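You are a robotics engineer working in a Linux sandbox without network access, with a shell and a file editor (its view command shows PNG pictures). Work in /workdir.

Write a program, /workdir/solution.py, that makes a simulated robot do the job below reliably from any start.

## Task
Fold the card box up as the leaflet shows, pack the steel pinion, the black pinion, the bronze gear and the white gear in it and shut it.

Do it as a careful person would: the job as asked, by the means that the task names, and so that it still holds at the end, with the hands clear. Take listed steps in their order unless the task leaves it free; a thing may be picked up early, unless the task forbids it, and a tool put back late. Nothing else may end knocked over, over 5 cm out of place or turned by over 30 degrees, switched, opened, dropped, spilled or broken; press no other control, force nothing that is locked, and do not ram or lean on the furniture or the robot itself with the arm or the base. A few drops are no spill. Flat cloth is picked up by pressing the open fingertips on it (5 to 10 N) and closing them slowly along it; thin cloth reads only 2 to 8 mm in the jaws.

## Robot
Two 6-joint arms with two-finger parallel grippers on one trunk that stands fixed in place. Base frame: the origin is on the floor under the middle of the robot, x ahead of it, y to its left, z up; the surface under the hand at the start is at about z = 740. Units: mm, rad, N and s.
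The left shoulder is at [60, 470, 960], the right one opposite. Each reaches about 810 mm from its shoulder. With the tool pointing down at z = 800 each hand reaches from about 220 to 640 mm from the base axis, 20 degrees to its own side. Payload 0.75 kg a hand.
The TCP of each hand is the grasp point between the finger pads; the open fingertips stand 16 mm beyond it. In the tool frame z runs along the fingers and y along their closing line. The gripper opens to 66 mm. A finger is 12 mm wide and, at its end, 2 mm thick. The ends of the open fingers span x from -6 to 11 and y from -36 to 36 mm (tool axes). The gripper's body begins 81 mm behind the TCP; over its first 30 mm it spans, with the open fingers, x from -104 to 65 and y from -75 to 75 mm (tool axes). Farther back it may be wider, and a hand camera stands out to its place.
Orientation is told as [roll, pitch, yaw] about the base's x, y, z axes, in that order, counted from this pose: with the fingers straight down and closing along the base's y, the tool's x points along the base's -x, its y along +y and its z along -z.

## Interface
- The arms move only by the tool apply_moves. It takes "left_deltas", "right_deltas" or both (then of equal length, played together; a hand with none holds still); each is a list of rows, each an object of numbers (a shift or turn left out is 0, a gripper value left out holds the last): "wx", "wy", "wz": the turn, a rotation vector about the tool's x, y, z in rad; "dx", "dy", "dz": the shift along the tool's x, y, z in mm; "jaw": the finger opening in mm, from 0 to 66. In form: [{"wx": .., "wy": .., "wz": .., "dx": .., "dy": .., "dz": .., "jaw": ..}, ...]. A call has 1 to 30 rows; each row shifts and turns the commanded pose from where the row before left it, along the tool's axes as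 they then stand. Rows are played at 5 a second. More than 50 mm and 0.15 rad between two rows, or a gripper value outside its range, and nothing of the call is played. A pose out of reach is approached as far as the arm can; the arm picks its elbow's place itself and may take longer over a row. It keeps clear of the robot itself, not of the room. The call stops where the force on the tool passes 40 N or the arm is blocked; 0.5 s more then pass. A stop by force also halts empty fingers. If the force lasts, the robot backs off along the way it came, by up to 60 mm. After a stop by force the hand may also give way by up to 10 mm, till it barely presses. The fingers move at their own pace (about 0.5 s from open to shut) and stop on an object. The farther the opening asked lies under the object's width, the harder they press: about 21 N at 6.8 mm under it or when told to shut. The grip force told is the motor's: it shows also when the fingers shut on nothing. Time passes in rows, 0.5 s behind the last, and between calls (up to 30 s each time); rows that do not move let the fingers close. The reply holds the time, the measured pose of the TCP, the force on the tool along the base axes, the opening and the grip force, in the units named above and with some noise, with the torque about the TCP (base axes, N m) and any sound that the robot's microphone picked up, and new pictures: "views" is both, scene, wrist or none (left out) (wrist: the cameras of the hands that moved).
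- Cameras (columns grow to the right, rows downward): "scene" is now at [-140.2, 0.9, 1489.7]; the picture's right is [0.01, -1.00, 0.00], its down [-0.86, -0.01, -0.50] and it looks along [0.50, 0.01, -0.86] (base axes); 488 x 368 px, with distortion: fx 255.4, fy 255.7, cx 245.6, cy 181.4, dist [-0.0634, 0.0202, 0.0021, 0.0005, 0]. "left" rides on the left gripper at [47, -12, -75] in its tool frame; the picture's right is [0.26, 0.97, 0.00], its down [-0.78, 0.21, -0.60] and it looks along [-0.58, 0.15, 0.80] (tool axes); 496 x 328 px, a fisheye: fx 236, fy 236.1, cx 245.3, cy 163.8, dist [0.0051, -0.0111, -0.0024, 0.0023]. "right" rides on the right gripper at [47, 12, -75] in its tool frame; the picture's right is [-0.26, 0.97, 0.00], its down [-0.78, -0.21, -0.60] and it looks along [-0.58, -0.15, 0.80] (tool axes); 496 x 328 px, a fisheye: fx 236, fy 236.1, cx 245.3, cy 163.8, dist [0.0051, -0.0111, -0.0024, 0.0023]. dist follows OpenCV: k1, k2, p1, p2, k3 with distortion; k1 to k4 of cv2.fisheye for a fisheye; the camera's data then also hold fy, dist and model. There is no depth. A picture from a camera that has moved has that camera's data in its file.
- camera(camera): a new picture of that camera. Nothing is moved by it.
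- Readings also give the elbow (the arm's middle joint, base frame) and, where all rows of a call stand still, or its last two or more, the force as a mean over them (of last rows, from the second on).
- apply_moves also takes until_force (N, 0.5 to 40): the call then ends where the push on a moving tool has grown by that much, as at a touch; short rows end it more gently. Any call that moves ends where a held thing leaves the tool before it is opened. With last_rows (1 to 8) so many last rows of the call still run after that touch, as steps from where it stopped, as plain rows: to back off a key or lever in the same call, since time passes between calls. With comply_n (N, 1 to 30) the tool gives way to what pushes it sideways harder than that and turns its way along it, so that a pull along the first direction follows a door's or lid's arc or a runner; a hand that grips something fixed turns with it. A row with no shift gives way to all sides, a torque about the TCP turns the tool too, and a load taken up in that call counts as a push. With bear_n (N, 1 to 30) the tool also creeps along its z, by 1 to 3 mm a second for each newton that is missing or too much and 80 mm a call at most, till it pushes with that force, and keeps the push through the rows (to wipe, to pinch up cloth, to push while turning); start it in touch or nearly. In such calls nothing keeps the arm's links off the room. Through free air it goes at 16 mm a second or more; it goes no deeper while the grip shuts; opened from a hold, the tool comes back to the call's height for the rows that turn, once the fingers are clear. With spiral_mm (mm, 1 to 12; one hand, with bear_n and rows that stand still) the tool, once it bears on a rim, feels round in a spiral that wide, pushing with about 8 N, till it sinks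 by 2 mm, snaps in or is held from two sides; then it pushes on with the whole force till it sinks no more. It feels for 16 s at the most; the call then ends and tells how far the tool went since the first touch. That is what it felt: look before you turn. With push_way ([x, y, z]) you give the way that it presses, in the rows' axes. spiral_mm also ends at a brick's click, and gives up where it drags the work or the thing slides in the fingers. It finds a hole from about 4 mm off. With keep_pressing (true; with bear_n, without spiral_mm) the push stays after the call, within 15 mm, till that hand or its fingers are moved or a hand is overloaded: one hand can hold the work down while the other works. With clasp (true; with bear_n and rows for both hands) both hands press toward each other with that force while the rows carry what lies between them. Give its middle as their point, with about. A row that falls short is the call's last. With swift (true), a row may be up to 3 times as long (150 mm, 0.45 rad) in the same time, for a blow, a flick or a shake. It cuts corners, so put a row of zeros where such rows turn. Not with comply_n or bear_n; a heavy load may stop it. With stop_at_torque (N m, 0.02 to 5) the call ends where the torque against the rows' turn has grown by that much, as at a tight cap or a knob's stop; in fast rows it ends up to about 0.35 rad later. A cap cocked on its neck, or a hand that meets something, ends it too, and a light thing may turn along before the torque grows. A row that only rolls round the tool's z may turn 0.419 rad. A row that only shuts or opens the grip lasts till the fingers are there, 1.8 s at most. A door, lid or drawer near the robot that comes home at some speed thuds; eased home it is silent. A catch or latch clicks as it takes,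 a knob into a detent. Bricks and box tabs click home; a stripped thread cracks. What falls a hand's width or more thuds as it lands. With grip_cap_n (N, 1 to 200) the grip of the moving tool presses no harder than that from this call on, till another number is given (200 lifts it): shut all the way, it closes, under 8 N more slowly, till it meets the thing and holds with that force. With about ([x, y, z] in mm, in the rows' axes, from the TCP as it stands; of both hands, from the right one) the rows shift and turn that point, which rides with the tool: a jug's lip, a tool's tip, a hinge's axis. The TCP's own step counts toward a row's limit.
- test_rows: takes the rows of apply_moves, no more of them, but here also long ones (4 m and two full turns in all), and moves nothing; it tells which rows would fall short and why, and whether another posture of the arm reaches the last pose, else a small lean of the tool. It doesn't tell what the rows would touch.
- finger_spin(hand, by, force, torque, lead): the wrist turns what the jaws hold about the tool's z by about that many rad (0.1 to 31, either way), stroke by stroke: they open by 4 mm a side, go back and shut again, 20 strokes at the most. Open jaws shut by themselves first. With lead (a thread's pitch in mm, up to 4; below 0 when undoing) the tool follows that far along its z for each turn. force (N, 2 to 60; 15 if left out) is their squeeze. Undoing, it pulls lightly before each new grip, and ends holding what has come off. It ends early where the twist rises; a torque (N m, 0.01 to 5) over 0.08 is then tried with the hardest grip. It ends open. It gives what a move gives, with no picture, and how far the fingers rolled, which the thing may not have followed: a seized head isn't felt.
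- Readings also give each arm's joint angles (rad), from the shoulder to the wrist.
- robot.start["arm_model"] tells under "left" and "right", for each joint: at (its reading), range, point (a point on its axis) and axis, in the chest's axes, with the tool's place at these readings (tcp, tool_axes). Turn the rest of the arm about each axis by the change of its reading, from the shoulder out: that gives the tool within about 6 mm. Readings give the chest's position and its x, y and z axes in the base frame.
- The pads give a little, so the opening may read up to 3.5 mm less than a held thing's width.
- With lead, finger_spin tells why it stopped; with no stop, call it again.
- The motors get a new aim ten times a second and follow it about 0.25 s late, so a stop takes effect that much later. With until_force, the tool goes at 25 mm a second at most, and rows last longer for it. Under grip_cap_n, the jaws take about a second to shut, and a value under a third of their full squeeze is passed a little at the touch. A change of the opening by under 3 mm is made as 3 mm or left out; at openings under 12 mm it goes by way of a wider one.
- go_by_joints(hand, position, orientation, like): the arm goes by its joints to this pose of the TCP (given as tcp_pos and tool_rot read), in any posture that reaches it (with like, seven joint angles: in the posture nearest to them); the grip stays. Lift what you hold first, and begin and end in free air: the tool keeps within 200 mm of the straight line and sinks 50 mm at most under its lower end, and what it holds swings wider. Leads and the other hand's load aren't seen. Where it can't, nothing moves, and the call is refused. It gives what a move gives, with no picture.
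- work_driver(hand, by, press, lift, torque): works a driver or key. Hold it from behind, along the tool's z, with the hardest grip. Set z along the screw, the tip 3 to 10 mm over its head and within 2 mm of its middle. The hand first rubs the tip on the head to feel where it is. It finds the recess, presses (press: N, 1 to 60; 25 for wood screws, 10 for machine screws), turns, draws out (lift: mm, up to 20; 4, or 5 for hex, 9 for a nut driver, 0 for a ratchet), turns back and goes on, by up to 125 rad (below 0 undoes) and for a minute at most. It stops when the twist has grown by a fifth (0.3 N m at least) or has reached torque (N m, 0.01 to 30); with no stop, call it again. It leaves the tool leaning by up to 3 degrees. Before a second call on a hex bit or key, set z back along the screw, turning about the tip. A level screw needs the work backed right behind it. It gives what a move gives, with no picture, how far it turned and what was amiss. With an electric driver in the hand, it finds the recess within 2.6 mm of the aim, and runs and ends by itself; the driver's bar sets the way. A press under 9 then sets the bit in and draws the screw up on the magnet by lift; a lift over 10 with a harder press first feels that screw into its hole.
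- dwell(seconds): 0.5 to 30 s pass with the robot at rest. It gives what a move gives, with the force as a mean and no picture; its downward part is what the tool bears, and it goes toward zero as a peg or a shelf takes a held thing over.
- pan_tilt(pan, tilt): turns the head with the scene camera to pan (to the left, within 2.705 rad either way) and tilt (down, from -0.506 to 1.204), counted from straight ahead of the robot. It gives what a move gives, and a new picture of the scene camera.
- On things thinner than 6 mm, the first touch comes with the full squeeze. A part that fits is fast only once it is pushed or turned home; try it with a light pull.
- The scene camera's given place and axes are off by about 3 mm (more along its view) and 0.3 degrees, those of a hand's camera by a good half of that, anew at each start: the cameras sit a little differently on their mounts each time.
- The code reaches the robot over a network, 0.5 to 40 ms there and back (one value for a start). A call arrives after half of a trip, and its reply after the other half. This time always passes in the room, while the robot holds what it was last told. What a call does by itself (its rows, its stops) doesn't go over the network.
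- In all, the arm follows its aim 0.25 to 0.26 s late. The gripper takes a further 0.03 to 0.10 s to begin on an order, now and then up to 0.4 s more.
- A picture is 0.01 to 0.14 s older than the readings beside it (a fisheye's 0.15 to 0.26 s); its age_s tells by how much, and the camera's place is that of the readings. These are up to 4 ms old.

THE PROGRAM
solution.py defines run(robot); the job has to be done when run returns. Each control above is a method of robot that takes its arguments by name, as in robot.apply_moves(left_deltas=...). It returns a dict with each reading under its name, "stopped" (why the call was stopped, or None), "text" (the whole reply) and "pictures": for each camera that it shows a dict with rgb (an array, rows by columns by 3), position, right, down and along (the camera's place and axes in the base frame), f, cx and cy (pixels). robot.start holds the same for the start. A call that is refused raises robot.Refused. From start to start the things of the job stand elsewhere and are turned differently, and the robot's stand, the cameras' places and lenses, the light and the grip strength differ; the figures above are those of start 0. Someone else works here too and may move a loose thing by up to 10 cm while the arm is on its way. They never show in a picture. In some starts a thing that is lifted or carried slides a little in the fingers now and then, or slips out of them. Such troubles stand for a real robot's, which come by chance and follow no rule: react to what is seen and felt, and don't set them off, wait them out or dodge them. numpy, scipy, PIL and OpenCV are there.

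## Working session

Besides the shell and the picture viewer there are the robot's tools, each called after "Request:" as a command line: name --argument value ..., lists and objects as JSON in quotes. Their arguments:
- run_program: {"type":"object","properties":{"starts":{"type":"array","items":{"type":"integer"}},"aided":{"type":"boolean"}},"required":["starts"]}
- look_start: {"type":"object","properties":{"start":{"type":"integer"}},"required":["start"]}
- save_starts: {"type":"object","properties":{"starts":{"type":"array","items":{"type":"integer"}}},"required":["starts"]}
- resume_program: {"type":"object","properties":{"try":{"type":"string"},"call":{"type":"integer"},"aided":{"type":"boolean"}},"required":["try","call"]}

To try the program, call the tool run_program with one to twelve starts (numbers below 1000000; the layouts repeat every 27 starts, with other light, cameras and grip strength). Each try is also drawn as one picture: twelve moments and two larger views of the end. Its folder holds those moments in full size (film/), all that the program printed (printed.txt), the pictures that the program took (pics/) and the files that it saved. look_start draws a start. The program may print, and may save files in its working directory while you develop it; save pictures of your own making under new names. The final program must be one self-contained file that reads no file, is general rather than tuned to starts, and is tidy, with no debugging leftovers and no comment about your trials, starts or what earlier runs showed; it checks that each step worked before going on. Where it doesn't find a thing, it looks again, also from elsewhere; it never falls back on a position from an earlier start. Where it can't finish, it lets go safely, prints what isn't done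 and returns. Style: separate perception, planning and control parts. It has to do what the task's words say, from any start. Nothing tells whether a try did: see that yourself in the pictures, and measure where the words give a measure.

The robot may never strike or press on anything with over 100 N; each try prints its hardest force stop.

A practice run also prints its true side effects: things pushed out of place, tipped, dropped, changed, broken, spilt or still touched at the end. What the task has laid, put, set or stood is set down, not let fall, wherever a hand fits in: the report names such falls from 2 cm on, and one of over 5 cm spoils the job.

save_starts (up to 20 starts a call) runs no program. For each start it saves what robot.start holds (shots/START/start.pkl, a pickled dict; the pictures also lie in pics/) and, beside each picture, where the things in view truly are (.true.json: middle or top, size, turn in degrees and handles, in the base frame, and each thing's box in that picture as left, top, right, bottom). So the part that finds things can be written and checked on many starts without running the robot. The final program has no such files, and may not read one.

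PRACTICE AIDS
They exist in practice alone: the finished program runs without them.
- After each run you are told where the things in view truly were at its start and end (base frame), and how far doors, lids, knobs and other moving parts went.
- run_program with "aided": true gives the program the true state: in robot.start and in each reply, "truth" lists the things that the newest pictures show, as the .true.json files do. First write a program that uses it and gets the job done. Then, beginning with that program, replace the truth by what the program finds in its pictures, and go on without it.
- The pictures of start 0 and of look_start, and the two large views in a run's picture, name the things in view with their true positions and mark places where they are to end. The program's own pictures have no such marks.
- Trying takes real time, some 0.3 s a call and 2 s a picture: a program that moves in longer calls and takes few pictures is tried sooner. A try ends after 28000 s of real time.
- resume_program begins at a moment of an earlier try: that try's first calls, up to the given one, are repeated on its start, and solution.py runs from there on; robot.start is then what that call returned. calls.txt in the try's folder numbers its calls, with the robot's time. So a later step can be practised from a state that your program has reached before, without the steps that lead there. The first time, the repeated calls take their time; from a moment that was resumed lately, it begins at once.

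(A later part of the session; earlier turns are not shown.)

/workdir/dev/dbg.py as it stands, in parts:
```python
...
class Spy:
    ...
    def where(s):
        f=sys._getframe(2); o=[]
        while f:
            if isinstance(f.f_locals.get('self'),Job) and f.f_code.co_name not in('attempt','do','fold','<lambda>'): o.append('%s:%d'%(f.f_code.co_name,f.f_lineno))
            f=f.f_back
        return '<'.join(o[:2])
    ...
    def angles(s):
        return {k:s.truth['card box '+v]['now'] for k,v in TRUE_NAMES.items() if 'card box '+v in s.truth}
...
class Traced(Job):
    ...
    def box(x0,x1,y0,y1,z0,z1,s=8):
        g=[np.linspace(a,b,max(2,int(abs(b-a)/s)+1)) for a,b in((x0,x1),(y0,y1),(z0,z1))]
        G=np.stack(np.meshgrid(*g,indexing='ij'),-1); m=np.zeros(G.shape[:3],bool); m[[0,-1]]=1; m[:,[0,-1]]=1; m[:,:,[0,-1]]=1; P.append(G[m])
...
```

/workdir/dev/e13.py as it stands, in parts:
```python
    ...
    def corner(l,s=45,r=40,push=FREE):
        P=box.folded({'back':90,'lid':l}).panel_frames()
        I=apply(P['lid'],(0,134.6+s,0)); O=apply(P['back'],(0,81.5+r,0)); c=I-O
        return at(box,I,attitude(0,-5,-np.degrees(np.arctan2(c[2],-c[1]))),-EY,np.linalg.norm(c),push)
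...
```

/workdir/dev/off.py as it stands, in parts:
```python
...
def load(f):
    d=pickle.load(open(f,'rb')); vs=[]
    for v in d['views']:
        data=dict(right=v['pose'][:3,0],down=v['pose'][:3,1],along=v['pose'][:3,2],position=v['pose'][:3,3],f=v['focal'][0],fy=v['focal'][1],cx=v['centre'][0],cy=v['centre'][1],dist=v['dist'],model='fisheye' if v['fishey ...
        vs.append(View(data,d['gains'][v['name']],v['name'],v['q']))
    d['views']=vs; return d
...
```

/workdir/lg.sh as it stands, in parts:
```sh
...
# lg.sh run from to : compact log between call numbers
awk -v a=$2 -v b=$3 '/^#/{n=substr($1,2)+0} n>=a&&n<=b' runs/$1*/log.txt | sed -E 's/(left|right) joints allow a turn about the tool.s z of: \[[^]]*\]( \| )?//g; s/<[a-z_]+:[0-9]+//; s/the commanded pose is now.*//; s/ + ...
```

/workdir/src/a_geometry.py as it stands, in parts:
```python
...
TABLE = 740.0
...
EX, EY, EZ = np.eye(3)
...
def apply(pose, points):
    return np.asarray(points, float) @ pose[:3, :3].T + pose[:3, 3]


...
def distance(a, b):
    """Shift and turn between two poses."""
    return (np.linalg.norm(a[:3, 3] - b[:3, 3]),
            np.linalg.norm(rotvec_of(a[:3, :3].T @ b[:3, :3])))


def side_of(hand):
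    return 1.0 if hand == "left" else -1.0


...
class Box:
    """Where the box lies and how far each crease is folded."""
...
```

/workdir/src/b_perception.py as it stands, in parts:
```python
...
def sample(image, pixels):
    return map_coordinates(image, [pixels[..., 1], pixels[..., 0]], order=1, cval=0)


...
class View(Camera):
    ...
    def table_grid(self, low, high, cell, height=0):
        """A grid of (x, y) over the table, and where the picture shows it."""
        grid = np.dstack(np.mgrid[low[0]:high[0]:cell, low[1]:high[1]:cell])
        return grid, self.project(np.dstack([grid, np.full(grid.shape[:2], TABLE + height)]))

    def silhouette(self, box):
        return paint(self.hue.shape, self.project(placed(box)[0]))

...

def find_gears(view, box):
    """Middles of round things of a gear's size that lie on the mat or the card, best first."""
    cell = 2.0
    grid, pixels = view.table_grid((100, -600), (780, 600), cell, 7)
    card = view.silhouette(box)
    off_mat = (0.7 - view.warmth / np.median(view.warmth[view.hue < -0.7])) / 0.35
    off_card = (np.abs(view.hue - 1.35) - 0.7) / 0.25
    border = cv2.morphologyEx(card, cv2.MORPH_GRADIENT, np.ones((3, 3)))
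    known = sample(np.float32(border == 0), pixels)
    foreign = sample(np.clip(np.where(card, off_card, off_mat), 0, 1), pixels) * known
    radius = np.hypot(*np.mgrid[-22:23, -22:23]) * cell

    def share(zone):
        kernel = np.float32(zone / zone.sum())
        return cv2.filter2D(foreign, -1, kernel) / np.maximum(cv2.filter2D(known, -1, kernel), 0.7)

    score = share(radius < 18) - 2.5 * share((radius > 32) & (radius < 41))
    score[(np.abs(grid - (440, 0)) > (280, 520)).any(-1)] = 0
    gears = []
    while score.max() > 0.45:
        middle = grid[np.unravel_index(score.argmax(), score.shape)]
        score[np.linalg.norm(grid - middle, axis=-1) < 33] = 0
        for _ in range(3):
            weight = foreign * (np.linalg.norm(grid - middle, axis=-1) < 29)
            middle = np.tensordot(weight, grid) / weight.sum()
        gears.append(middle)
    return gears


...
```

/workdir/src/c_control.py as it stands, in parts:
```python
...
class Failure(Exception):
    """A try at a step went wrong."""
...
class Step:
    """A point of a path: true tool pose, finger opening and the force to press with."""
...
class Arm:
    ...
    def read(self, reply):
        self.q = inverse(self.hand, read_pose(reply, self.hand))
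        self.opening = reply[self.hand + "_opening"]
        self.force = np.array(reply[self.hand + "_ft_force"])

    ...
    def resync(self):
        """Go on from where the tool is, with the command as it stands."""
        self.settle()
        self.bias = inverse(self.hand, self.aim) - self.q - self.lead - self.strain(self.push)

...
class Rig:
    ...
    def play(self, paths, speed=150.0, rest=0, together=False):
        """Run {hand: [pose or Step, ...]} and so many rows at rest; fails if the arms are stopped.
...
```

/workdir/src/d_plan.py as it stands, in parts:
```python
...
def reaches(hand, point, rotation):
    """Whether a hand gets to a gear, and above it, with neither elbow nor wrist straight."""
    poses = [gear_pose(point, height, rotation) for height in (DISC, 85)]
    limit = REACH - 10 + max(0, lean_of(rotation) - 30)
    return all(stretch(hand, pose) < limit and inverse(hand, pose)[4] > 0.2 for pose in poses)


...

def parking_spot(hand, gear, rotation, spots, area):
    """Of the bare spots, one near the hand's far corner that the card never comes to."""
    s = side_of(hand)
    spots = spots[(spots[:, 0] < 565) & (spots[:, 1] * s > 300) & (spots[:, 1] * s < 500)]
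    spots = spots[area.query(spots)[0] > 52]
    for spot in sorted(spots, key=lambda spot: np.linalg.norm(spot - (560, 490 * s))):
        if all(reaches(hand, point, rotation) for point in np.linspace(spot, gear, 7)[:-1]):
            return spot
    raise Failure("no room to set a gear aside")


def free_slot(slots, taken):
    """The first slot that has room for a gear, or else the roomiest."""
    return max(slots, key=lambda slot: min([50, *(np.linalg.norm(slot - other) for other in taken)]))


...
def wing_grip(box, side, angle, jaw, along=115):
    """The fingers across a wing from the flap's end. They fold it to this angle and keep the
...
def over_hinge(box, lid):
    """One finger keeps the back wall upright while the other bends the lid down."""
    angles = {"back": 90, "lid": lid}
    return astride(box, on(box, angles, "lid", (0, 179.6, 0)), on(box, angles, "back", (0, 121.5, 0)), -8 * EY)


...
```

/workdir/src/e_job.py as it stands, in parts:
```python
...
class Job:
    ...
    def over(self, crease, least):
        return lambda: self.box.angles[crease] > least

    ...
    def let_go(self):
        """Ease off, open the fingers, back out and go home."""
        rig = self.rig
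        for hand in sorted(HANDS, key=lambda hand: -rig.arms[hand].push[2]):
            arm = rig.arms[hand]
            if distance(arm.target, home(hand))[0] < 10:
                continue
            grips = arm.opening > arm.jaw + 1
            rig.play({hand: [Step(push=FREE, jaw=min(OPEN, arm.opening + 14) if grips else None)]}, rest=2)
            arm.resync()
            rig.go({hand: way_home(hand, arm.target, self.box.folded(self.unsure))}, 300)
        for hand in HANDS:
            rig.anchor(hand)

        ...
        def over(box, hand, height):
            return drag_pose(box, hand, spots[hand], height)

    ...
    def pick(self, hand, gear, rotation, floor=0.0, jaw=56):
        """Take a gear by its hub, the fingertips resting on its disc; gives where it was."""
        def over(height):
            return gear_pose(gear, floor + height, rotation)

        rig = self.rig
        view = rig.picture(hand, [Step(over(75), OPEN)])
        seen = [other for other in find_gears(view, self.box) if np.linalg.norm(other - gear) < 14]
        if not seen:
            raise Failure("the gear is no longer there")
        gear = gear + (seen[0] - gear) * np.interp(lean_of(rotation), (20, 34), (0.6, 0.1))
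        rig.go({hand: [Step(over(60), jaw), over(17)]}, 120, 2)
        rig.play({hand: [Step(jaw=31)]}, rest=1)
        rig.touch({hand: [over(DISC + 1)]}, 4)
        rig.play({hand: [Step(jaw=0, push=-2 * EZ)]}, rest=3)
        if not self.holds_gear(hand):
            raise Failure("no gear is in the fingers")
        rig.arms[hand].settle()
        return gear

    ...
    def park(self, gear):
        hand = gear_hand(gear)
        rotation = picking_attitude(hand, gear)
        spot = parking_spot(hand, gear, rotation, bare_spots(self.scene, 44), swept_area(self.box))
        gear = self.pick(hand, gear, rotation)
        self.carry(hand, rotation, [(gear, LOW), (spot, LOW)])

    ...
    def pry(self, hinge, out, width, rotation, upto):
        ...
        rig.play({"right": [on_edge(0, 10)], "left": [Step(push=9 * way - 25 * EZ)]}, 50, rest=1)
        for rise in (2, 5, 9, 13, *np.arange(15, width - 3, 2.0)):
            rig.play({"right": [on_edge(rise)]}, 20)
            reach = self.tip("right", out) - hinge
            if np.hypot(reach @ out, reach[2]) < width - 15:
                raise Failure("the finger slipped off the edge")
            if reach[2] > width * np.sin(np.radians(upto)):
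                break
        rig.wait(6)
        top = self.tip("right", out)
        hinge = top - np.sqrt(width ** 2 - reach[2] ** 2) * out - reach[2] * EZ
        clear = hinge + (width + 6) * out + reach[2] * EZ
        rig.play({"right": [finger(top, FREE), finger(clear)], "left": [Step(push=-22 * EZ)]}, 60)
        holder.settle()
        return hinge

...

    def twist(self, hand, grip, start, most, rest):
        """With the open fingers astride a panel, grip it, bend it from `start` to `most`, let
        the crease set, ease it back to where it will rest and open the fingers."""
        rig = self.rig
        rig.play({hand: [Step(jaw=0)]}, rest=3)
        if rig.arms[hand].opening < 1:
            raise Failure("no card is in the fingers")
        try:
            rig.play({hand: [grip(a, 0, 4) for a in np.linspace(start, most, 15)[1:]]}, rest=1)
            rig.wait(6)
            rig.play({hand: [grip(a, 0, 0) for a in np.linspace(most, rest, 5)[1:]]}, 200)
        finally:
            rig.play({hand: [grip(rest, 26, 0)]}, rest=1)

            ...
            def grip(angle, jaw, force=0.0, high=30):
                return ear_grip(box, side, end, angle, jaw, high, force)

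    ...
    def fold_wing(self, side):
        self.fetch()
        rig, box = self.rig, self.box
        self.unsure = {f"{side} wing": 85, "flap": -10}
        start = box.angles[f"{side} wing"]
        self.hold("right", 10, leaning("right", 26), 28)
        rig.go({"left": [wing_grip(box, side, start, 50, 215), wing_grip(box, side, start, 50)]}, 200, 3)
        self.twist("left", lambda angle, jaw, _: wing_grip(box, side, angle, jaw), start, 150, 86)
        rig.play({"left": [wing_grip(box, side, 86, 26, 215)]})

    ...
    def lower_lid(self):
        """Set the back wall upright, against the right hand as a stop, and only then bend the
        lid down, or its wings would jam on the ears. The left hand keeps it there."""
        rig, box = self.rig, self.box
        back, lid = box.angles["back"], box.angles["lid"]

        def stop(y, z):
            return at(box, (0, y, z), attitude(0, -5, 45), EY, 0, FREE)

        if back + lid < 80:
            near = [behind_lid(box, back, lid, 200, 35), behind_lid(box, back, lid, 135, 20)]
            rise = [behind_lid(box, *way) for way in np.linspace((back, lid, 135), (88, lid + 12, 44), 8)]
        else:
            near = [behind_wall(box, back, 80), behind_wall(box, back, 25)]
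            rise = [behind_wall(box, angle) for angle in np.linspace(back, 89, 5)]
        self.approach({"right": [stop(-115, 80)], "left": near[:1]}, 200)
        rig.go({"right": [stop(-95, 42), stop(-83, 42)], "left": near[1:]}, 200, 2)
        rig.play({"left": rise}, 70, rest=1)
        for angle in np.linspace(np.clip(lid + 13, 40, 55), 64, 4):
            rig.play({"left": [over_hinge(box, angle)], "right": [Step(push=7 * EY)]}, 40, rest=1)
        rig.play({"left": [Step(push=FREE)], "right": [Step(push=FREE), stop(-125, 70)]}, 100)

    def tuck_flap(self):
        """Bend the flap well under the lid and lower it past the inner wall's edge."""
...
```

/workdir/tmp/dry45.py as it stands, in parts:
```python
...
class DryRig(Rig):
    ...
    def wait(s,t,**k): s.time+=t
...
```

View /workdir/tmp/m.png

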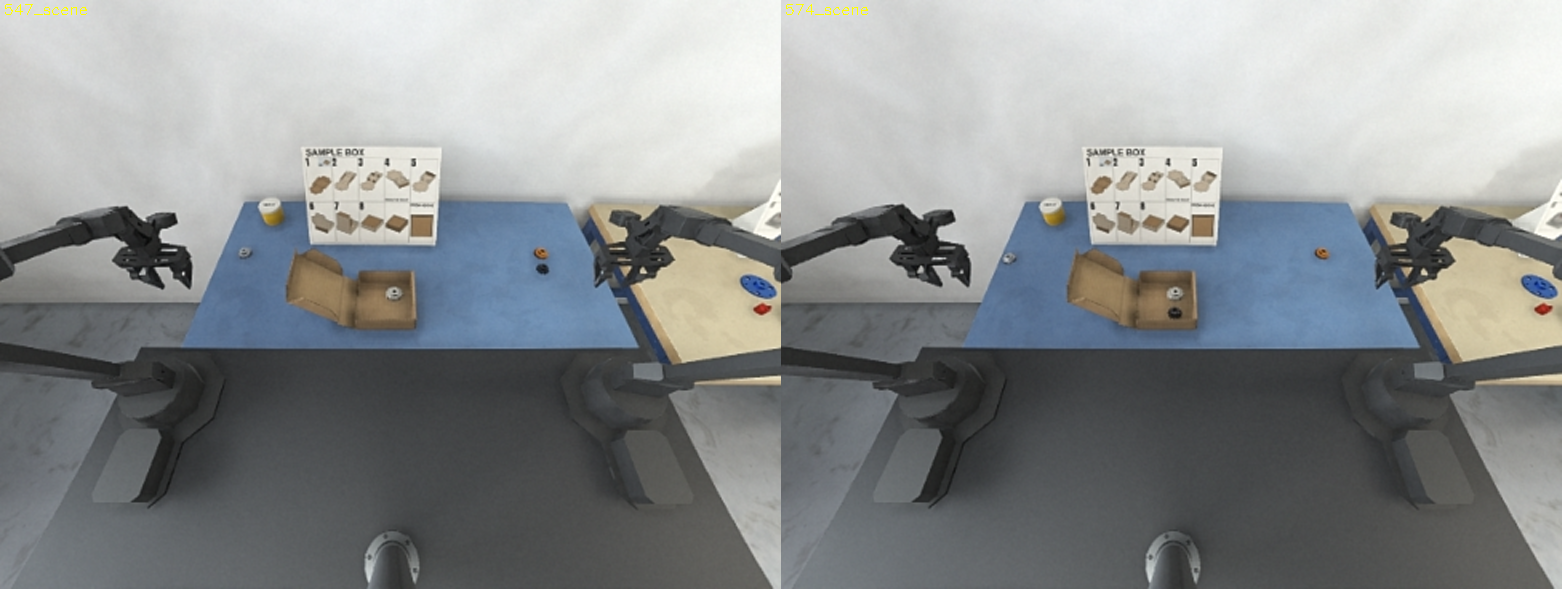

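```bash
cd /workdir && python3 - <<'E'
import re
def sub(f,a,b):
    s=open(f).read(); assert s.count(a)==1,(f,a,s.count(a)); open(f,'w').write(s.replace(a,b))
sub('src/b_perception.py','''    grid, pixels = view.table_grid((100, -600), (780, 600), cell, 7)
    card = view.silhouette(box)
''','''    grid, pixels = view.table_grid((100, -650), (780, 650), cell, 7)
    card = view.silhouette(box)
''')
sub('src/b_perception.py','''    known = sample(np.float32(border == 0), pixels)
''','''    table = convex_cover((sample(view.hue, pixels) < -0.6) | (sample(card, pixels) > 0))
    known = sample(np.float32(border == 0), pixels) * cv2.erode(table, np.ones((3, 3)))
''')
sub('src/b_perception.py','(280, 520)','(280, 600)')
sub('src/b_perception.py','''def find_gears(view, box):''','''def convex_cover(mask):
    """The least convex region that holds a mask, specks aside."""
    cover = np.zeros(mask.shape, np.uint8)
    points = cv2.findNonZero(cv2.morphologyEx(np.uint8(mask), cv2.MORPH_OPEN, np.ones((7, 7))))
    return cover if points is None else cv2.fillConvexPoly(cover, cv2.convexHull(points), 1)


def find_gears(view, box):''')
sub('src/d_plan.py','(spots[:, 1] * s < 500)]','(spots[:, 1] * s < 480)]')
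sub('src/d_plan.py','(560, 490 * s)','(560, 450 * s)')
sub('src/e_job.py','def twist(self, hand, grip, start, most, rest):','def twist(self, hand, grip, start, most, rest, seconds=6):')
sub('src/e_job.py','''            rig.wait(6)
            rig.play({hand: [grip(a, 0, 0)''','''            rig.wait(seconds)
            rig.play({hand: [grip(a, 0, 0)''')
sub('src/e_job.py','''        self.unsure = {f"{side} wing": 85, "flap": -10}
''','''        self.unsure = {f"{side} wing": 89, "flap": -15, "back": box.angles["back"], "lid": box.angles["lid"]}
''')
sub('src/e_job.py','''start, 150, 86)
        rig.play({"left": [wing_grip(box, side, 86, 26, 215)]})''','''start, 154, 90, 12)
        rig.play({"left": [wing_grip(box, side, 90, 26, 215)]})''')
sub('src/e_job.py','''            rig.play({"left": [over_hinge(box, angle)], "right": [Step(push=7 * EY)]}, 40, rest=1)
''','''            rig.play({"left": [over_hinge(box, angle)], "right": [Step(push=7 * EY)]}, 40, rest=1)
            if distance(rig.arms["left"].pose, rig.arms["left"].target)[0] > 12:
                raise Failure("a wing has caught on a side wall")
''')
E
cat dev/off.py; ls tmp/*.py | tr '\n' ' '; grep -l find_gears tmp/*.py; grep -h "lower_lid:1627\|shut:16[0-9][0-9].* Lid=[3-6]" runs/06[56]_start*/log.txt | grep -o "L([-0-9,]*) e([-0-9,]*)" | awk -F'e\\(' '{split($2,a,/[,)]/); print int(sqrt(a[1]^2+a[2]^2+a[3]^2))}' | sort -n | uniq -c | tr '\n' ';'
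```

```text
# offline helpers for look pickles
import sys,glob,pickle,time
exec(''.join(open(f).read() for f in sorted(glob.glob('/workdir/src/*.py')))); exec(open('/workdir/dev/dbg.py').read())
def load(f):
    d=pickle.load(open(f,'rb')); vs=[]
    for v in d['views']:
        data=dict(right=v['pose'][:3,0],down=v['pose'][:3,1],along=v['pose'][:3,2],position=v['pose'][:3,3],f=v['focal'][0],fy=v['focal'][1],cx=v['centre'][0],cy=v['centre'][1],dist=v['dist'],model='fisheye' if v['fisheye'] else '',rgb=v['rgb'])
        vs.append(View(data,d['gains'][v['name']],v['name'],v['q']))
    d['views']=vs; return d
def overlay(view,boxes,scale=4,edges=None,pad=25):
    px=view.project(placed(boxes[0],...)[0]); lo=np.maximum(px.min(0)-pad,0).astype(int); hi=np.minimum(px.max(0)+pad,view.rgb.shape[1::-1]).astype(int)
    im=cv2.resize(view.rgb[lo[1]:hi[1],lo[0]:hi[0]],None,fx=scale,fy=scale,interpolation=cv2.INTER_CUBIC)
    for b,c in zip(boxes,((0,255,0),(255,0,0),(255,255,0))):
        p=(view.project(placed(b,...)[0])-lo+.5)*scale-.5
        for i in range(len(PANELS)): cv2.polylines(im,[np.round(p[FACE==2*i+1]*8).astype(np.int32)],True,c,1,cv2.LINE_AA,3)
    if edges is not None:
        for p in (edges.pixels-lo+.5)*scale-.5: cv2.circle(im,tuple(np.round(p).astype(int)),1,(255,255,255),-1)
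    return im
def save(name,ims):
    h=max(i.shape[0] for i in ims); cv2.imwrite(name,np.hstack([np.pad(i,((0,h-i.shape[0]),(0,4),(0,0))) for i in ims])[...,::-1])
tmp/c1.py tmp/col.py tmp/crop.py tmp/d1.py tmp/d2.py tmp/d3.py tmp/d4.py tmp/d5.py tmp/dry45.py tmp/fit1.py tmp/fit2.py tmp/fk.py tmp/fr.py tmp/fr2.py tmp/fr3.py tmp/g1.py tmp/geo.py tmp/hand.py tmp/p1.py tmp/p2.py tmp/p3.py tmp/p4.py tmp/p5.py tmp/q1.py tmp/t1.py tmp/t2.py tmp/t3.py tmp/t4.py tmp/t5.py tmp/top.py tmp/w1.py tmp/dry45.py
tmp/p4.py
tmp/t2.py
tmp/t5.py
      1 0;     11 1;     19 2;     11 3;      7 4;      4 5;      2 6;      3 7;      2 12;      3 13;      1 14;      2 18;      2 19;      2 20;
```

```bash
cd /workdir && sed -i 's/rig.arms\["left"\].target)\[0\] > 12:/rig.arms["left"].target)[0] > 11:/' src/e_job.py && cat tmp/p4.py && cat > tmp/p6.py <<'E'
# gear detection on all scene looks
exec(open('/workdir/dev/off.py').read())
files=sum([sorted(glob.glob('runs/%s/look_*.pkl'%a)) for a in sys.argv[1:]],[]); E=[]
for f in files:
    d=load(f)
    if not d['gears'] or 'shut' in d['doing']: continue
    b=Box(d['place'],{**d['before'][1],**{k:v for k,v in d['true'].items()}})
    found=find_gears(d['views'][0],b); T={g:p[:2] for g,p in d['gears'].items()}
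    inv=np.linalg.inv(b.pose)
    for g,p in T.items():
        e=min([np.linalg.norm(p-q) for q in found]+[99]); inside=np.abs(apply(inv,(*p,TABLE))[:2]).max()<80
        if e>6 and not inside: print(f[5:],d['doing'],'miss',g,p,round(e))
        elif e<=6: E.append(e)
    for q in found:
        if min(np.linalg.norm(p-q) for p in T.values())>12: print(f[5:],d['doing'],'false',q)
print(len(E),np.mean(E))
E
time python3 tmp/p6.py '066*' '065*' | cut -c1-140 | tail -30
```

```text
exec(open('/workdir/dev/off.py').read())
ims=[]
for f in sorted(glob.glob('runs/058_start0/look_4[2-8]*.pkl'))[:5]:
    d=load(f); v=d['views'][0]; b,_=find_box([v],Box(*d['before']),{})
    g=find_gears(v,b); print(f,np.round(g).tolist(),[ints(x) for x in d['gears'].values()])
ims.append(overlay(v,[b],6))
save('tmp/a.png',ims)
065_start29/look_188.pkl folding the near side up miss bronze gear [512.7 449.1] 55
065_start29/look_199.pkl folding the far side up miss black pinion [500.5 496. ] 59
065_start29/look_199.pkl folding the far side up miss bronze gear [512.7 449.1] 56
065_start29/look_244.pkl folding the far side up miss black pinion [500.5 496. ] 59
065_start29/look_244.pkl folding the far side up miss bronze gear [512.7 449.1] 55
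065_start29/look_255.pkl folding the front ears in miss black pinion [500.5 496. ] 59
065_start29/look_255.pkl folding the front ears in miss bronze gear [512.7 449.1] 55
065_start29/look_292.pkl folding the front ears in miss black pinion [500.5 496. ] 59
065_start29/look_292.pkl folding the front ears in miss bronze gear [512.7 449.1] 55
065_start29/look_303.pkl folding the back ears in miss black pinion [500.5 496. ] 59
065_start29/look_303.pkl folding the back ears in miss bronze gear [512.7 449.1] 55
065_start29/look_340.pkl folding the back ears in miss black pinion [500.5 496. ] 59
065_start29/look_340.pkl folding the back ears in miss bronze gear [512.7 449.1] 55
065_start29/look_383.pkl raising the front wall miss black pinion [500.5 496. ] 59
065_start29/look_383.pkl raising the front wall miss bronze gear [512.7 449.1] 55
065_start29/look_406.pkl locking the front wall miss black pinion [500.5 496. ] 59
065_start29/look_406.pkl locking the front wall miss bronze gear [512.7 449.1] 55
065_start29/look_427.pkl raising the back wall miss black pinion [500.5 496. ] 59
065_start29/look_427.pkl raising the back wall miss bronze gear [512.7 449.1] 55
065_start29/look_449.pkl folding the near wing miss black pinion [500.5 496. ] 59
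065_start29/look_449.pkl folding the near wing miss bronze gear [512.7 449.1] 55
065_start29/look_469.pkl folding the far wing miss black pinion [500.5 496. ] 59
065_start29/look_469.pkl folding the far wing miss bronze gear [512.7 449.1] 55
065_start29/look_489.pkl folding the flap miss black pinion [500.5 496. ] 59
065_start29/look_489.pkl folding the flap miss bronze gear [512.7 449.1] 55
065_start29/look_504.pkl packing the gears miss black pinion [500.5 496. ] 59
065_start29/look_504.pkl packing the gears miss bronze gear [512.7 449.1] 55
065_start29/look_521.pkl packing the gears miss black pinion [500.5 496. ] 99
065_start29/look_521.pkl packing the gears miss bronze gear [512.7 449.1] 99
2010 2.87817404602444
real	1m34.148s
user	1m30.504s
sys	0m3.510s
```

```bash
cd /workdir && python3 tmp/p6.py '066*' '065*' > tmp/p6.txt; grep -v "065_start29" tmp/p6.txt | awk '{$1=substr($1,1,index($1,"/")); print}' | sed -E 's/ (folding|raising|locking|packing|setting|finding)[a-z ]* (miss|false)/ \2/' | sort | uniq -c | cut -c1-120 | head -50; grep -A3 "== .*packing" runs/065_start29/log.txt | grep -v "pic " | cut -c1-110 | head -24; ls runs/065_start29/pics | grep scene.png | tail -7
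```

```text
      1  2.87817404602444
      1 065_start115/ false [514.4 475.1]
     14 065_start115/ miss black pinion [502.3 477.3] 11
      2 065_start115/ miss black pinion [502.3 477.3] 12
      4 065_start144/ miss black pinion [557.6 485.9] 8
     15 065_start144/ miss black pinion [557.6 485.9] 9
      1 065_start172/ miss black pinion [563.7 487.4] 46
     17 065_start172/ miss black pinion [563.7 487.4] 51
      2 065_start172/ miss black pinion [563.7 487.4] 7
      5 065_start172/ miss bronze gear [561.6 440.4] 69
     12 065_start172/ miss bronze gear [561.6 440.4] 70
      1 065_start201/ false [202.8 290.7]
      1 065_start201/ false [203.8 206.7]
     15 065_start201/ miss black pinion [560.4 489.3] 41
      2 065_start201/ miss black pinion [560.4 489.3] 42
      1 065_start201/ miss black pinion [560.4 489.3] 7
      1 065_start201/ miss black pinion [560.4 489.3] 99
      1 065_start201/ miss black pinion [561.4 489.3] 8
      4 065_start201/ miss bronze gear [562.8 437.3] 63
     13 065_start201/ miss bronze gear [562.8 437.3] 64
      1 065_start201/ miss bronze gear [562.8 437.3] 99
      1 065_start201/ miss steel pinion [514.4 486. ] 99
      1 065_start229/ false [204. -54.6]
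      1 065_start229/ false [204.1 -54.8]
      1 065_start229/ false [204.2 -54.5]
      1 065_start229/ false [204.2 -54.8]
      1 065_start229/ false [204.3 -54.4]
      1 065_start229/ false [204.8 33.5]
      2 065_start229/ false [205. 32.5]
      1 065_start229/ false [205. 32.7]
      1 065_start229/ false [205.1 32.7]
      2 065_start286/ miss black pinion [498.2 476.4] 9
     16 065_start286/ miss black pinion [498.2 476.4] 99
     16 065_start286/ miss bronze gear [540.5 429.7] 99
     16 065_start286/ miss steel pinion [555.1 489.8] 99
      4 066_start11/ miss black pinion [505.6 482. ] 6
     15 066_start11/ miss black pinion [505.6 482. ] 7
      2 066_start11/ miss steel pinion [558.5 490.3] 47
     13 066_start11/ miss steel pinion [558.5 490.3] 48
      1 066_start11/ miss steel pinion [558.5 490.3] 49
     16 066_start115/ miss black pinion [515. 451.3] 7
      1 066_start115/ miss white gear [ 563.8 -490.4] 6
      4 066_start21/ miss black pinion [556. 488.9] 10
     15 066_start21/ miss black pinion [556. 488.9] 11
      1 066_start22/ false [210.7 210.5]
      1 066_start22/ false [210.7 210.9]
      1 066_start22/ false [210.9 210.8]
      1 066_start22/ false [210.9 211.1]
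      1 066_start22/ false [211.3 211.1]
     12 066_start22/ miss black pinion [492.9 494.2] 7
== 489 t947 packing the gears
#490 pick:1230<pack_one:1313  R(211,-488,77) e(-2,-2,1) F(-12,1,0) j66  
#492 pick:1235<pack_one:1313  R(212,-490,18) e(-3,-3,0) F(0,1,4) j56  
--
== 504 t973 packing the gears
#505 pick:1230<pack_one:1313  L(195,468,72) e(-1,-1,-4) F(-12,-2,1) j66  
#507 pick:1235<pack_one:1313  L(194,471,16) e(-4,0,-1) F(2,0,4) j56  
--
== 521 t1000 packing the gears
#522 inspect:1122<pack_one:1302  R(-38,-123,273) e(-1,-1,-1) F(-10,-11,-6) j66  
#524 inspect:1123<pack_one:1302  R(-49,-532,173) e(0,1,3) F(9,-2,1) j66  
--
== 538 t1035 packing the gears
#539 pick:1230<pack_one:1313  L(218,405,75) e(0,2,-1) F(-12,1,1) j66  
#541 pick:1235<pack_one:1313  L(214,404,17) e(-3,1,-1) F(2,0,3) j56  
--
== 556 t1064 packing the gears
#557 pick:1230<pack_one:1313  L(137,481,74) e(0,2,-1) F(-10,-1,1) j66  
#559 pick:1235<pack_one:1313  L(137,482,14) e(-2,1,-4) F(4,0,4) j56  
616_scene.png
618_scene.png
644_scene.png
649_scene.png
654_scene.png
659_scene.png
664_scene.png
```

```bash
cd /workdir && for r in 229 22 23 25; do echo "--- $r"; grep -B9 "!!.*\(no gear is in the fingers\|no longer\|left the tool\)" runs/066_start$r/log.txt | sed -E 's/<[a-z_]+:[0-9]+//; s/\| *$//' | grep -v "LOOK\|let_go\|pic " | cut -c1-150; grep -o "\(st\|bl\|br\|wh\)([0-9,-]*,7[45][0-9],[0-9]*)" runs/066_start$r/log.txt | awk -F'[(,]' '$3>280||$3<-280' | uniq | tr '\n' ' '; echo; done
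```

```text
--- 229
#532 pick:1255  R(187,-508,15) e(-2,1,-3) F(2,-1,4) j56  
#533 pick:1255  R(188,-509,15) e(-2,0,-3) F(15,-2,-6) j56  
#534 pick:1255  R(192,-509,20) e(3,1,3) F(1,0,-5) j56  
#535 pick:1255  R(187,-507,15) e(-2,2,-2) F(13,0,-4) j56  
#536 pick:1255  R(192,-511,20) e(3,-2,2) F(-6,1,-2) j56  
#537 pick:1256  R(193,-512,20) e(3,-3,3) F(-5,1,-2) j31  
#538 pick:1257  R(194,-512,20) e(4,-3,7) F(8,-1,14) j31  
#539 pick:1258  R(194,-513,21) e(0,0,1) F(-3,2,-4) j0 wh(566,-500,749,0) 
!!  no gear is in the fingers
st(554,488,753,1) st(558,488,757,0) st(557,488,750,0) wh(557,-494,754,1) wh(558,-494,757,0) wh(555,-493,750,0) bl(501,481,757,0) bl(500,481,749,0) bl(502,483,749,0) br(540,-425,750,1) br(540,-429,751,0) br(544,-430,754,1) br(542,-428,752,1) br(542,-428,749,0) bl(498,481,750,0) st(555,488,750,0) wh(566,-500,749,0) wh(568,-500,752,0) 
--- 22
#499 pick:1250  R(181,-447,71) e(2,-3,-4) F(-12,-1,1) j66  
#501 pick:1255  R(177,-446,13) e(-2,-1,-4) F(2,0,3) j56  
#502 pick:1255  R(181,-443,18) e(3,1,0) F(-2,-1,-5) j56  
#503 pick:1255  R(176,-444,14) e(-2,1,-3) F(13,0,-6) j56  
#504 pick:1255  R(179,-443,18) e(0,1,0) F(0,1,-6) j56  
#505 pick:1256  R(181,-444,20) e(2,0,3) F(0,0,-6) j31  
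#506 pick:1257  R(183,-445,19) e(5,-1,6) F(4,-1,14) j31  
#507 pick:1258  R(186,-447,22) e(3,-2,4) F(-5,0,-4) j0 br(554,-433,749,0) 
!!  no gear is in the fingers
wh(553,-493,756,0) wh(552,-493,749,0) st(554,482,750,1) st(561,483,758,1) st(559,486,758,1) st(558,485,756,1) st(557,484,750,0) bl(493,492,753,0) bl(495,491,756,0) bl(495,490,750,0) br(538,-424,753,0) br(545,-425,758,1) br(541,-426,750,0) br(554,-433,749,0) wh(633,-510,749,0) st(554,482,750,0) wh(631,-508,750,0) 
--- 23
== 482 t962 packing the gears
#483 pick:1250  R(220,-480,76) e(-4,1,0) F(-14,0,2) j66  
#485 pick:1255  R(220,-481,19) e(-4,1,2) F(4,0,4) j56 wh(511,-427,749,0) 
#486 pick:1255  R(226,-483,17) e(2,-1,-0) F(-4,2,4) j56  
#487 pick:1255  R(224,-482,17) e(0,0,-1) F(15,-1,-6) j56  
#488 pick:1256  R(223,-482,16) e(-1,0,-1) F(14,-1,-6) j31  
#489 pick:1257  R(220,-482,9) e(-5,0,-4) F(2,0,3) j31  
#490 pick:1258  R(219,-481,8) e(-1,0,-0) F(14,-1,-5) j0  
!!  no gear is in the fingers
st(558,487,753,0) st(559,488,755,0) st(558,488,750,0) bl(545,430,752,0) bl(551,432,756,1) bl(547,432,755,1) bl(546,432,750,0) wh(556,-479,752,0) wh(560,-479,756,0) wh(560,-478,750,0) wh(564,-483,749,0) br(498,486,753,1) br(500,488,756,0) br(499,487,750,0) wh(511,-427,749,0) wh(513,-431,750,0) 
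--- 25
== 50 t82 setting the gears aside
#51 pick:1250  L(215,-3,74) e(-1,1,-1) F(-12,6,2) j66  
#53 pick:1255  L(215,-3,17) e(-2,1,-1) F(3,-2,4) j56  
#54 pick:1255  L(216,-4,16) e(0,0,-1) F(-5,4,5) j56  
#55 pick:1256  L(216,-4,16) e(0,0,-1) F(-5,4,2) j31  
#56 pick:1257  L(215,-4,12) e(-1,0,-1) F(5,-3,10) j31  
#57 pick:1258  L(216,-4,12) e(0,0,0) F(2,-2,0) j23  
#58 put:1271  L(308,106,34) e(-93,-105,16) F(5,-1,1) j0 st(497,278,749,0) stopped in row 7 (left hand): the held thing left the tool; the commanded po
!!  stopped in row 7 (left hand): the held thing left the tool; the commanded pose is now the measured one
--
#494 put:1275  R(38,-20,20) e(3,3,5) F(4,5,-6) j36  
#495 put:1276  R(36,-22,86) e(2,0,0) F(0,-1,-6) j36  
== 498 t961 packing the gears
#499 pick:1250  L(140,463,73) e(-2,-2,-2) F(-11,-1,2) j66 bl(441,423,749,0) 
!!  the gear is no longer there
--
== 519 t995 packing the gears
#520 pick:1250  R(199,-498,73) e(-3,-2,-3) F(-12,1,1) j66  
#522 pick:1255  R(199,-501,16) e(-3,-1,-2) F(4,-1,5) j56  
#523 pick:1255  R(202,-499,17) e(0,0,-0) F(-13,1,2) j56  
#524 pick:1256  R(202,-499,17) e(0,0,-0) F(-11,0,4) j31  
#525 pick:1257  R(201,-499,10) e(-1,0,-2) F(6,-2,9) j31  
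#526 pick:1258  R(201,-499,11) e(0,0,1) F(7,0,-4) j23 wh(557,-490,750,0) 
#527 put:1271  R(139,-405,35) e(169,-383,13) F(-5,-1,-1) j0 wh(521,-439,749,0) stopped in row 5 (right hand): the held thing left the tool; the comman
!!  stopped in row 5 (right hand): the held thing left the tool; the commanded pose is now the measured one
st(548,487,752,1) st(557,488,757,1) st(552,486,755,0) st(554,486,759,0) st(552,486,750,0) wh(557,-492,755,0) wh(561,-492,759,1) wh(559,-492,756,1) wh(557,-492,749,0) bl(494,476,755,1) bl(494,477,757,1) bl(494,478,750,1) br(489,-474,753,0) br(495,-474,756,1) br(493,-474,750,0) bl(441,423,749,0) wh(557,-490,750,0) wh(521,-439,749,0) st(554,487,750,0) 
```

```bash
cd /workdir && cat > tmp/q2.py <<'E'
import glob,pickle,numpy as np
np.set_printoptions(precision=1,suppress=True,linewidth=200)
D=[]
for r in sorted(glob.glob('runs/06[56]_start*')):
    J=pickle.load(open(r+'/joints.pkl','rb'))
    for h in ('left','right'):
        K=[j for j in J if j['hand']==h]
        for i,(a,b) in enumerate(zip(K,K[1:])):
            if a['where']==b['where'] and b['rows']==2 and np.abs(a['goal']-b['goal']).max()<1e-4 and np.abs(b['push']).max()==0 and not b['where'].startswith(('twist','pry','lock','fold_side','shut')):
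                first=not(K[i-1]['where']==a['where'] and np.abs(a['goal']-K[i-1]['goal']).max()<1e-4)
                D.append((a['goal']-a['q'],b['q']-a['q'],b['lead']-a['lead'],b['cmd']-a['cmd'],first,a['lead']))
want,got,dl,dc,first,l0=(np.array(x) for x in zip(*D)); print(len(D),first.sum())
FR=np.array([2.6,19.0,7.6,2.0,3.3,2.8])/1000
for j in range(6):
    for name,m0 in (('first',first),('later',~first)):
        for kind,m in (('flip',np.abs(dl[:,j])>1.5*FR[j]),('same',np.abs(dl[:,j])<0.3*FR[j]),('part',(np.abs(dl[:,j])>=0.3*FR[j])&(np.abs(dl[:,j])<=1.5*FR[j]))):
            m=m&m0
            if m.sum()<8: continue
            s=np.sign(want[m,j]); o=(got[m,j]-want[m,j])*s*1000
            print(j,name,kind,m.sum(),'want %.1f over mean %.1f sd %.1f'%(np.abs(want[m,j]).mean()*1000,o.mean(),o.std()),np.percentile(o,(10,50,90)), 'pos %.1f neg %.1f'%(o[s>0].mean(),o[s<0].mean()))
E
python3 tmp/q2.py 2>/dev/null
```

```text
1216 636
0 first flip 178 want 4.8 over mean 1.0 sd 2.5 [-2.   1.1  3.7] pos 1.3 neg 0.9
0 first same 269 want 2.1 over mean 0.2 sd 1.7 [-1.7  0.   2.4] pos 0.3 neg 0.2
0 first part 189 want 2.2 over mean -0.2 sd 1.9 [-1.9 -0.7  2.4] pos -0.4 neg -0.0
0 later flip 100 want 3.9 over mean 0.8 sd 2.3 [-2.4  1.1  3.3] pos 0.8 neg 0.7
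0 later same 257 want 0.9 over mean 0.3 sd 1.9 [-1.4 -0.   2.5] pos 0.1 neg 0.5
0 later part 223 want 1.4 over mean -0.4 sd 1.7 [-2.  -0.9  2.1] pos -0.6 neg -0.2
1 first flip 362 want 7.4 over mean -1.0 sd 5.5 [-6.4 -2.5  7.2] pos nan neg -1.0
1 first same 194 want 3.6 over mean 2.4 sd 2.5 [-0.7  2.4  5.4] pos 2.6 neg -1.2
1 first part 80 want 1.2 over mean -1.7 sd 1.0 [-3.1 -1.7 -0.4] pos nan neg -1.7
1 later flip 143 want 8.1 over mean 4.5 sd 7.4 [-4.5  4.6 14.7] pos 7.4 neg 1.6
1 later same 321 want 3.5 over mean -0.4 sd 2.2 [-3.3 -0.4  2.4] pos 0.6 neg -0.5
1 later part 116 want 1.7 over mean -1.2 sd 1.5 [-2.4 -1.4  0.1] pos -1.2 neg -1.2
2 first flip 386 want 10.2 over mean 6.5 sd 6.9 [-1.7  5.6 16.5] pos 2.1 neg 6.8
2 first same 178 want 5.3 over mean 1.3 sd 4.0 [-3.1  0.7  6.3] pos 1.2 neg 1.7
2 first part 72 want 2.3 over mean 0.3 sd 4.3 [-3.2 -0.9  4.4] pos -0.6 neg 0.4
2 later flip 357 want 9.5 over mean 3.7 sd 5.4 [-3.2  3.2 11.2] pos 3.3 neg 4.6
2 later same 131 want 2.3 over mean 0.9 sd 4.2 [-3.5  0.6  6. ] pos 0.8 neg 1.1
2 later part 92 want 2.2 over mean 0.1 sd 3.8 [-3.6 -0.9  5.3] pos -0.9 neg 0.6
3 first flip 173 want 7.4 over mean 3.9 sd 5.8 [-2.2  3.4 11.2] pos 2.9 neg 4.6
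3 first same 333 want 3.4 over mean 1.5 sd 4.4 [-2.9  1.1  5.8] pos 1.7 neg 0.9
3 first part 130 want 2.0 over mean 1.1 sd 3.2 [-2.6  0.8  5.1] pos 1.2 neg 1.0
3 later flip 204 want 6.4 over mean 2.6 sd 5.6 [-2.9  2.   8.5] pos 2.9 neg 2.4
3 later same 197 want 1.7 over mean 1.1 sd 3.8 [-3.   0.7  5.7] pos 1.1 neg 1.2
3 later part 179 want 2.1 over mean 0.1 sd 3.9 [-4.  -0.4  4.5] pos -0.1 neg 0.2
4 first flip 231 want 6.6 over mean 3.6 sd 4.7 [-2.5  3.6  9.2] pos 3.6 neg -6.2
4 first same 342 want 4.4 over mean 2.0 sd 4.0 [-3.   1.5  7.1] pos 1.2 neg 2.0
4 first part 63 want 1.4 over mean -0.7 sd 3.3 [-4.  -1.7  3.8] pos -0.7 neg nan
4 later flip 246 want 6.3 over mean 2.9 sd 5.1 [-3.   2.3  9.3] pos 2.9 neg 3.0
4 later same 188 want 2.0 over mean 1.8 sd 3.9 [-2.6  1.2  6.5] pos 2.0 neg 1.6
4 later part 146 want 2.2 over mean 0.2 sd 4.0 [-4.2 -0.6  6.2] pos 0.4 neg -0.1
5 first flip 257 want 7.6 over mean 4.8 sd 6.4 [-1.9  4.  12.4] pos 5.4 neg 3.3
5 first same 284 want 5.0 over mean 2.2 sd 5.3 [-3.5  1.7  8.5] pos 2.1 neg 2.3
5 first part 95 want 2.0 over mean 0.8 sd 4.2 [-3.2 -0.2  7.2] pos 1.0 neg 0.3
5 later flip 269 want 7.7 over mean 3.0 sd 6.6 [-4.3  2.  10.9] pos 2.9 neg 3.1
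5 later same 171 want 2.4 over mean 1.6 sd 5.3 [-4.6  1.6  7.5] pos 2.4 neg 1.2
5 later part 140 want 2.3 over mean 0.6 sd 4.8 [-4.6  0.   6.6] pos 0.7 neg 0.4
```

```bash
cd /workdir && python3 - <<'E'
def sub(f,a,b):
    s=open(f).read(); assert s.count(a)==1,(f,a,s.count(a)); open(f,'w').write(s.replace(a,b))
s=open('src/b_perception.py').read(); i=s.index('def find_gears')
s=s[:i]+'''def foreign_share(view, box, pixels):
    """For a grid over the table: how much a cell differs from the mat or the card that should
    be there, and whether that can be told (on the table, and not on the card's outline)."""
    card = view.silhouette(box)
    off_mat = (0.7 - view.warmth / np.median(view.warmth[view.hue < -0.7])) / 0.35
    off_card = (np.abs(view.hue - 1.35) - 0.7) / 0.25
    border = cv2.morphologyEx(card, cv2.MORPH_GRADIENT, np.ones((3, 3)))
    table = convex_cover(sample(np.where(card, view.kind, -view.kind), pixels) > 0.9)
    return (sample(np.clip(np.where(card, off_card, off_mat), 0, 1), pixels),
            sample(np.float32(border == 0), pixels) * cv2.erode(table, np.ones((3, 3))))


def find_gears(view, box):
    """Middles of round things of a gear's size that lie on the mat or the card, best first."""
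    def share(amount, zone):
        kernel = np.float32(zone / zone.sum())
        return cv2.filter2D(amount, -1, kernel) / np.maximum(cv2.filter2D(known, -1, kernel), 0.7)

    cell = 2.0
    grid, pixels = view.table_grid((100, -650), (780, 650), cell, 7)
    foreign, known = foreign_share(view, box, pixels)
    _, patches, sizes, _ = cv2.connectedComponentsWithStats(np.uint8(foreign > 0.3))
    bulk = np.where(sizes[:, cv2.CC_STAT_AREA] * cell ** 2 > 13000, 2.5, 0.8).astype(np.float32)[patches]
    foreign = foreign * known
    radius = np.hypot(*np.mgrid[-22:23, -22:23]) * cell
    score = share(foreign, radius < 18) - share(foreign * bulk, (radius > 32) & (radius < 41))
    score[(np.abs(grid - (440, 0)) > (280, 600)).any(-1)] = 0
    gears = []
    while score.max() > 0.45:
        middle = grid[np.unravel_index(score.argmax(), score.shape)]
        score[np.linalg.norm(grid - middle, axis=-1) < 33] = 0
        for _ in range(3):
            weight = foreign * (np.linalg.norm(grid - middle, axis=-1) < 29)
            middle = np.tensordot(weight, grid) / weight.sum()
        if all(np.linalg.norm(middle - other) > 25 for other in gears):
            gears.append(middle)
    return gears


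def bare_spots(view):
    """Places on the table with room for a gear, and how many mm of bare mat lie all round them."""
    cell = 4.0
    grid, pixels = view.table_grid((200, -640), (760, 640), cell)
    bare = np.uint8(sample(view.hue, pixels) < -0.6)
    room = cv2.distanceTransform(np.pad(bare, 1), cv2.DIST_L2, 5)[1:-1, 1:-1] * cell
    return grid[room > 44], room[room > 44]
'''
open('src/b_perception.py','w').write(s)
s=open('src/d_plan.py').read(); i=s.index('def parking_spot'); j=s.index('def free_slot')
s=s[:i]+'''def parking_spot(hand, gear, rotation, spots, room, area):
    """Of the bare spots that the card never comes to, a roomy one near the hand's far corner."""
    x, y = (spots * (1, side_of(hand))).T
    usable = (x < 565) & (y > 300) & (y < 505) & (area.query(spots)[0] > 52)
    cost = np.hypot(x - 560, y - 460) + 4 * np.maximum(0, 62 - room)
    for spot in spots[usable][np.argsort(cost[usable])]:
        if all(reaches(hand, point, rotation) for point in np.linspace(spot, gear, 7)[:-1]):
            return spot
    raise Failure("no room to set a gear aside")


'''+s[j:]
open('src/d_plan.py','w').write(s)
sub('src/e_job.py','bare_spots(self.scene, 44)','*bare_spots(self.scene)')
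sub('src/e_job.py','over(17)]}, 120, 2)','over(15.5)]}, 120, 2)')
sub('src/c_control.py','''                    arm.resync()
                    off[hand] = [goal]
''','''                    chance = 0.35 * (arm.goal - arm.q)  # this much of a miss will not repeat
                    arm.resync()
                    arm.bias -= chance
                    off[hand] = [goal]
''')
E
python3 tmp/p6.py '066*' '065*' > tmp/p6.txt; cat tmp/p6.txt | awk '{$1=substr($1,1,index($1,"/")); print}' | sed -E 's/ (folding|raising|locking|packing|setting|finding)[a-z ]* (miss|false)/ \2/; s/\.[0-9]*//g' | sort | uniq -c | cut -c1-120 | head -70
```

```text
      1  2
      2 065_start115/ false [514 475]
      8 065_start115/ false [703 421]
      1 065_start115/ false [703 422]
      5 065_start115/ false [704 419 ]
      1 065_start115/ false [704 419]
      4 065_start115/ false [704 420]
      1 065_start115/ false [715 443]
      3 065_start115/ false [716 443]
      1 065_start115/ false [718 444]
     11 065_start115/ miss black pinion [502 477] 11
      5 065_start115/ miss black pinion [502 477] 12
      1 065_start144/ false [695 523]
      4 065_start144/ false [695 524]
      5 065_start144/ false [695 525]
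      3 065_start144/ false [695 526 ]
      3 065_start144/ false [695 526]
      1 065_start144/ false [695 528]
      1 065_start144/ false [696 523]
      3 065_start144/ false [696 524]
      2 065_start144/ false [696 525]
      1 065_start144/ false [696 526 ]
      1 065_start144/ false [696 526]
      1 065_start144/ false [696 527]
      1 065_start144/ false [710 545 ]
      1 065_start144/ false [710 545]
      3 065_start144/ false [710 546]
      1 065_start144/ false [711 546]
      1 065_start144/ false [712 546]
      1 065_start144/ false [712 548]
     16 065_start144/ false [714 548]
      1 065_start144/ false [716 508]
      2 065_start144/ false [716 550]
      1 065_start144/ false [718 508]
      6 065_start144/ miss black pinion [557 485] 10
     13 065_start144/ miss black pinion [557 485] 9
      7 065_start172/ miss black pinion [563 487] 10
      2 065_start172/ miss black pinion [563 487] 7
     11 065_start172/ miss black pinion [563 487] 9
      1 065_start201/ false [697 578 ]
      3 065_start201/ false [698 577]
      1 065_start201/ false [698 578 ]
      1 065_start201/ false [698 578]
      4 065_start201/ false [698 580]
      1 065_start201/ false [698 581 ]
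      2 065_start201/ false [699 581]
      1 065_start201/ false [699 582 ]
      9 065_start201/ false [699 582]
      2 065_start201/ false [699 583]
      3 065_start201/ miss black pinion [560 489] 10
      1 065_start201/ miss black pinion [560 489] 7
     15 065_start201/ miss black pinion [560 489] 9
      1 065_start201/ miss black pinion [561 489] 8
      6 065_start201/ miss steel pinion [514 486 ] 6
      1 065_start286/ false [705 578]
      2 065_start286/ false [706 576]
      1 065_start286/ false [706 578]
      1 065_start286/ false [706 580]
      1 065_start286/ false [707 572]
      2 065_start286/ false [707 573]
      2 065_start286/ false [707 574 ]
      1 065_start286/ false [707 574]
      1 065_start286/ false [707 576]
      1 065_start286/ false [707 578]
      4 065_start286/ false [707 581]
      2 065_start286/ false [707 582 ]
      1 065_start286/ false [707 582]
      1 065_start286/ false [707 583]
      1 065_start286/ false [718 595]
      2 065_start286/ false [720 596]
```

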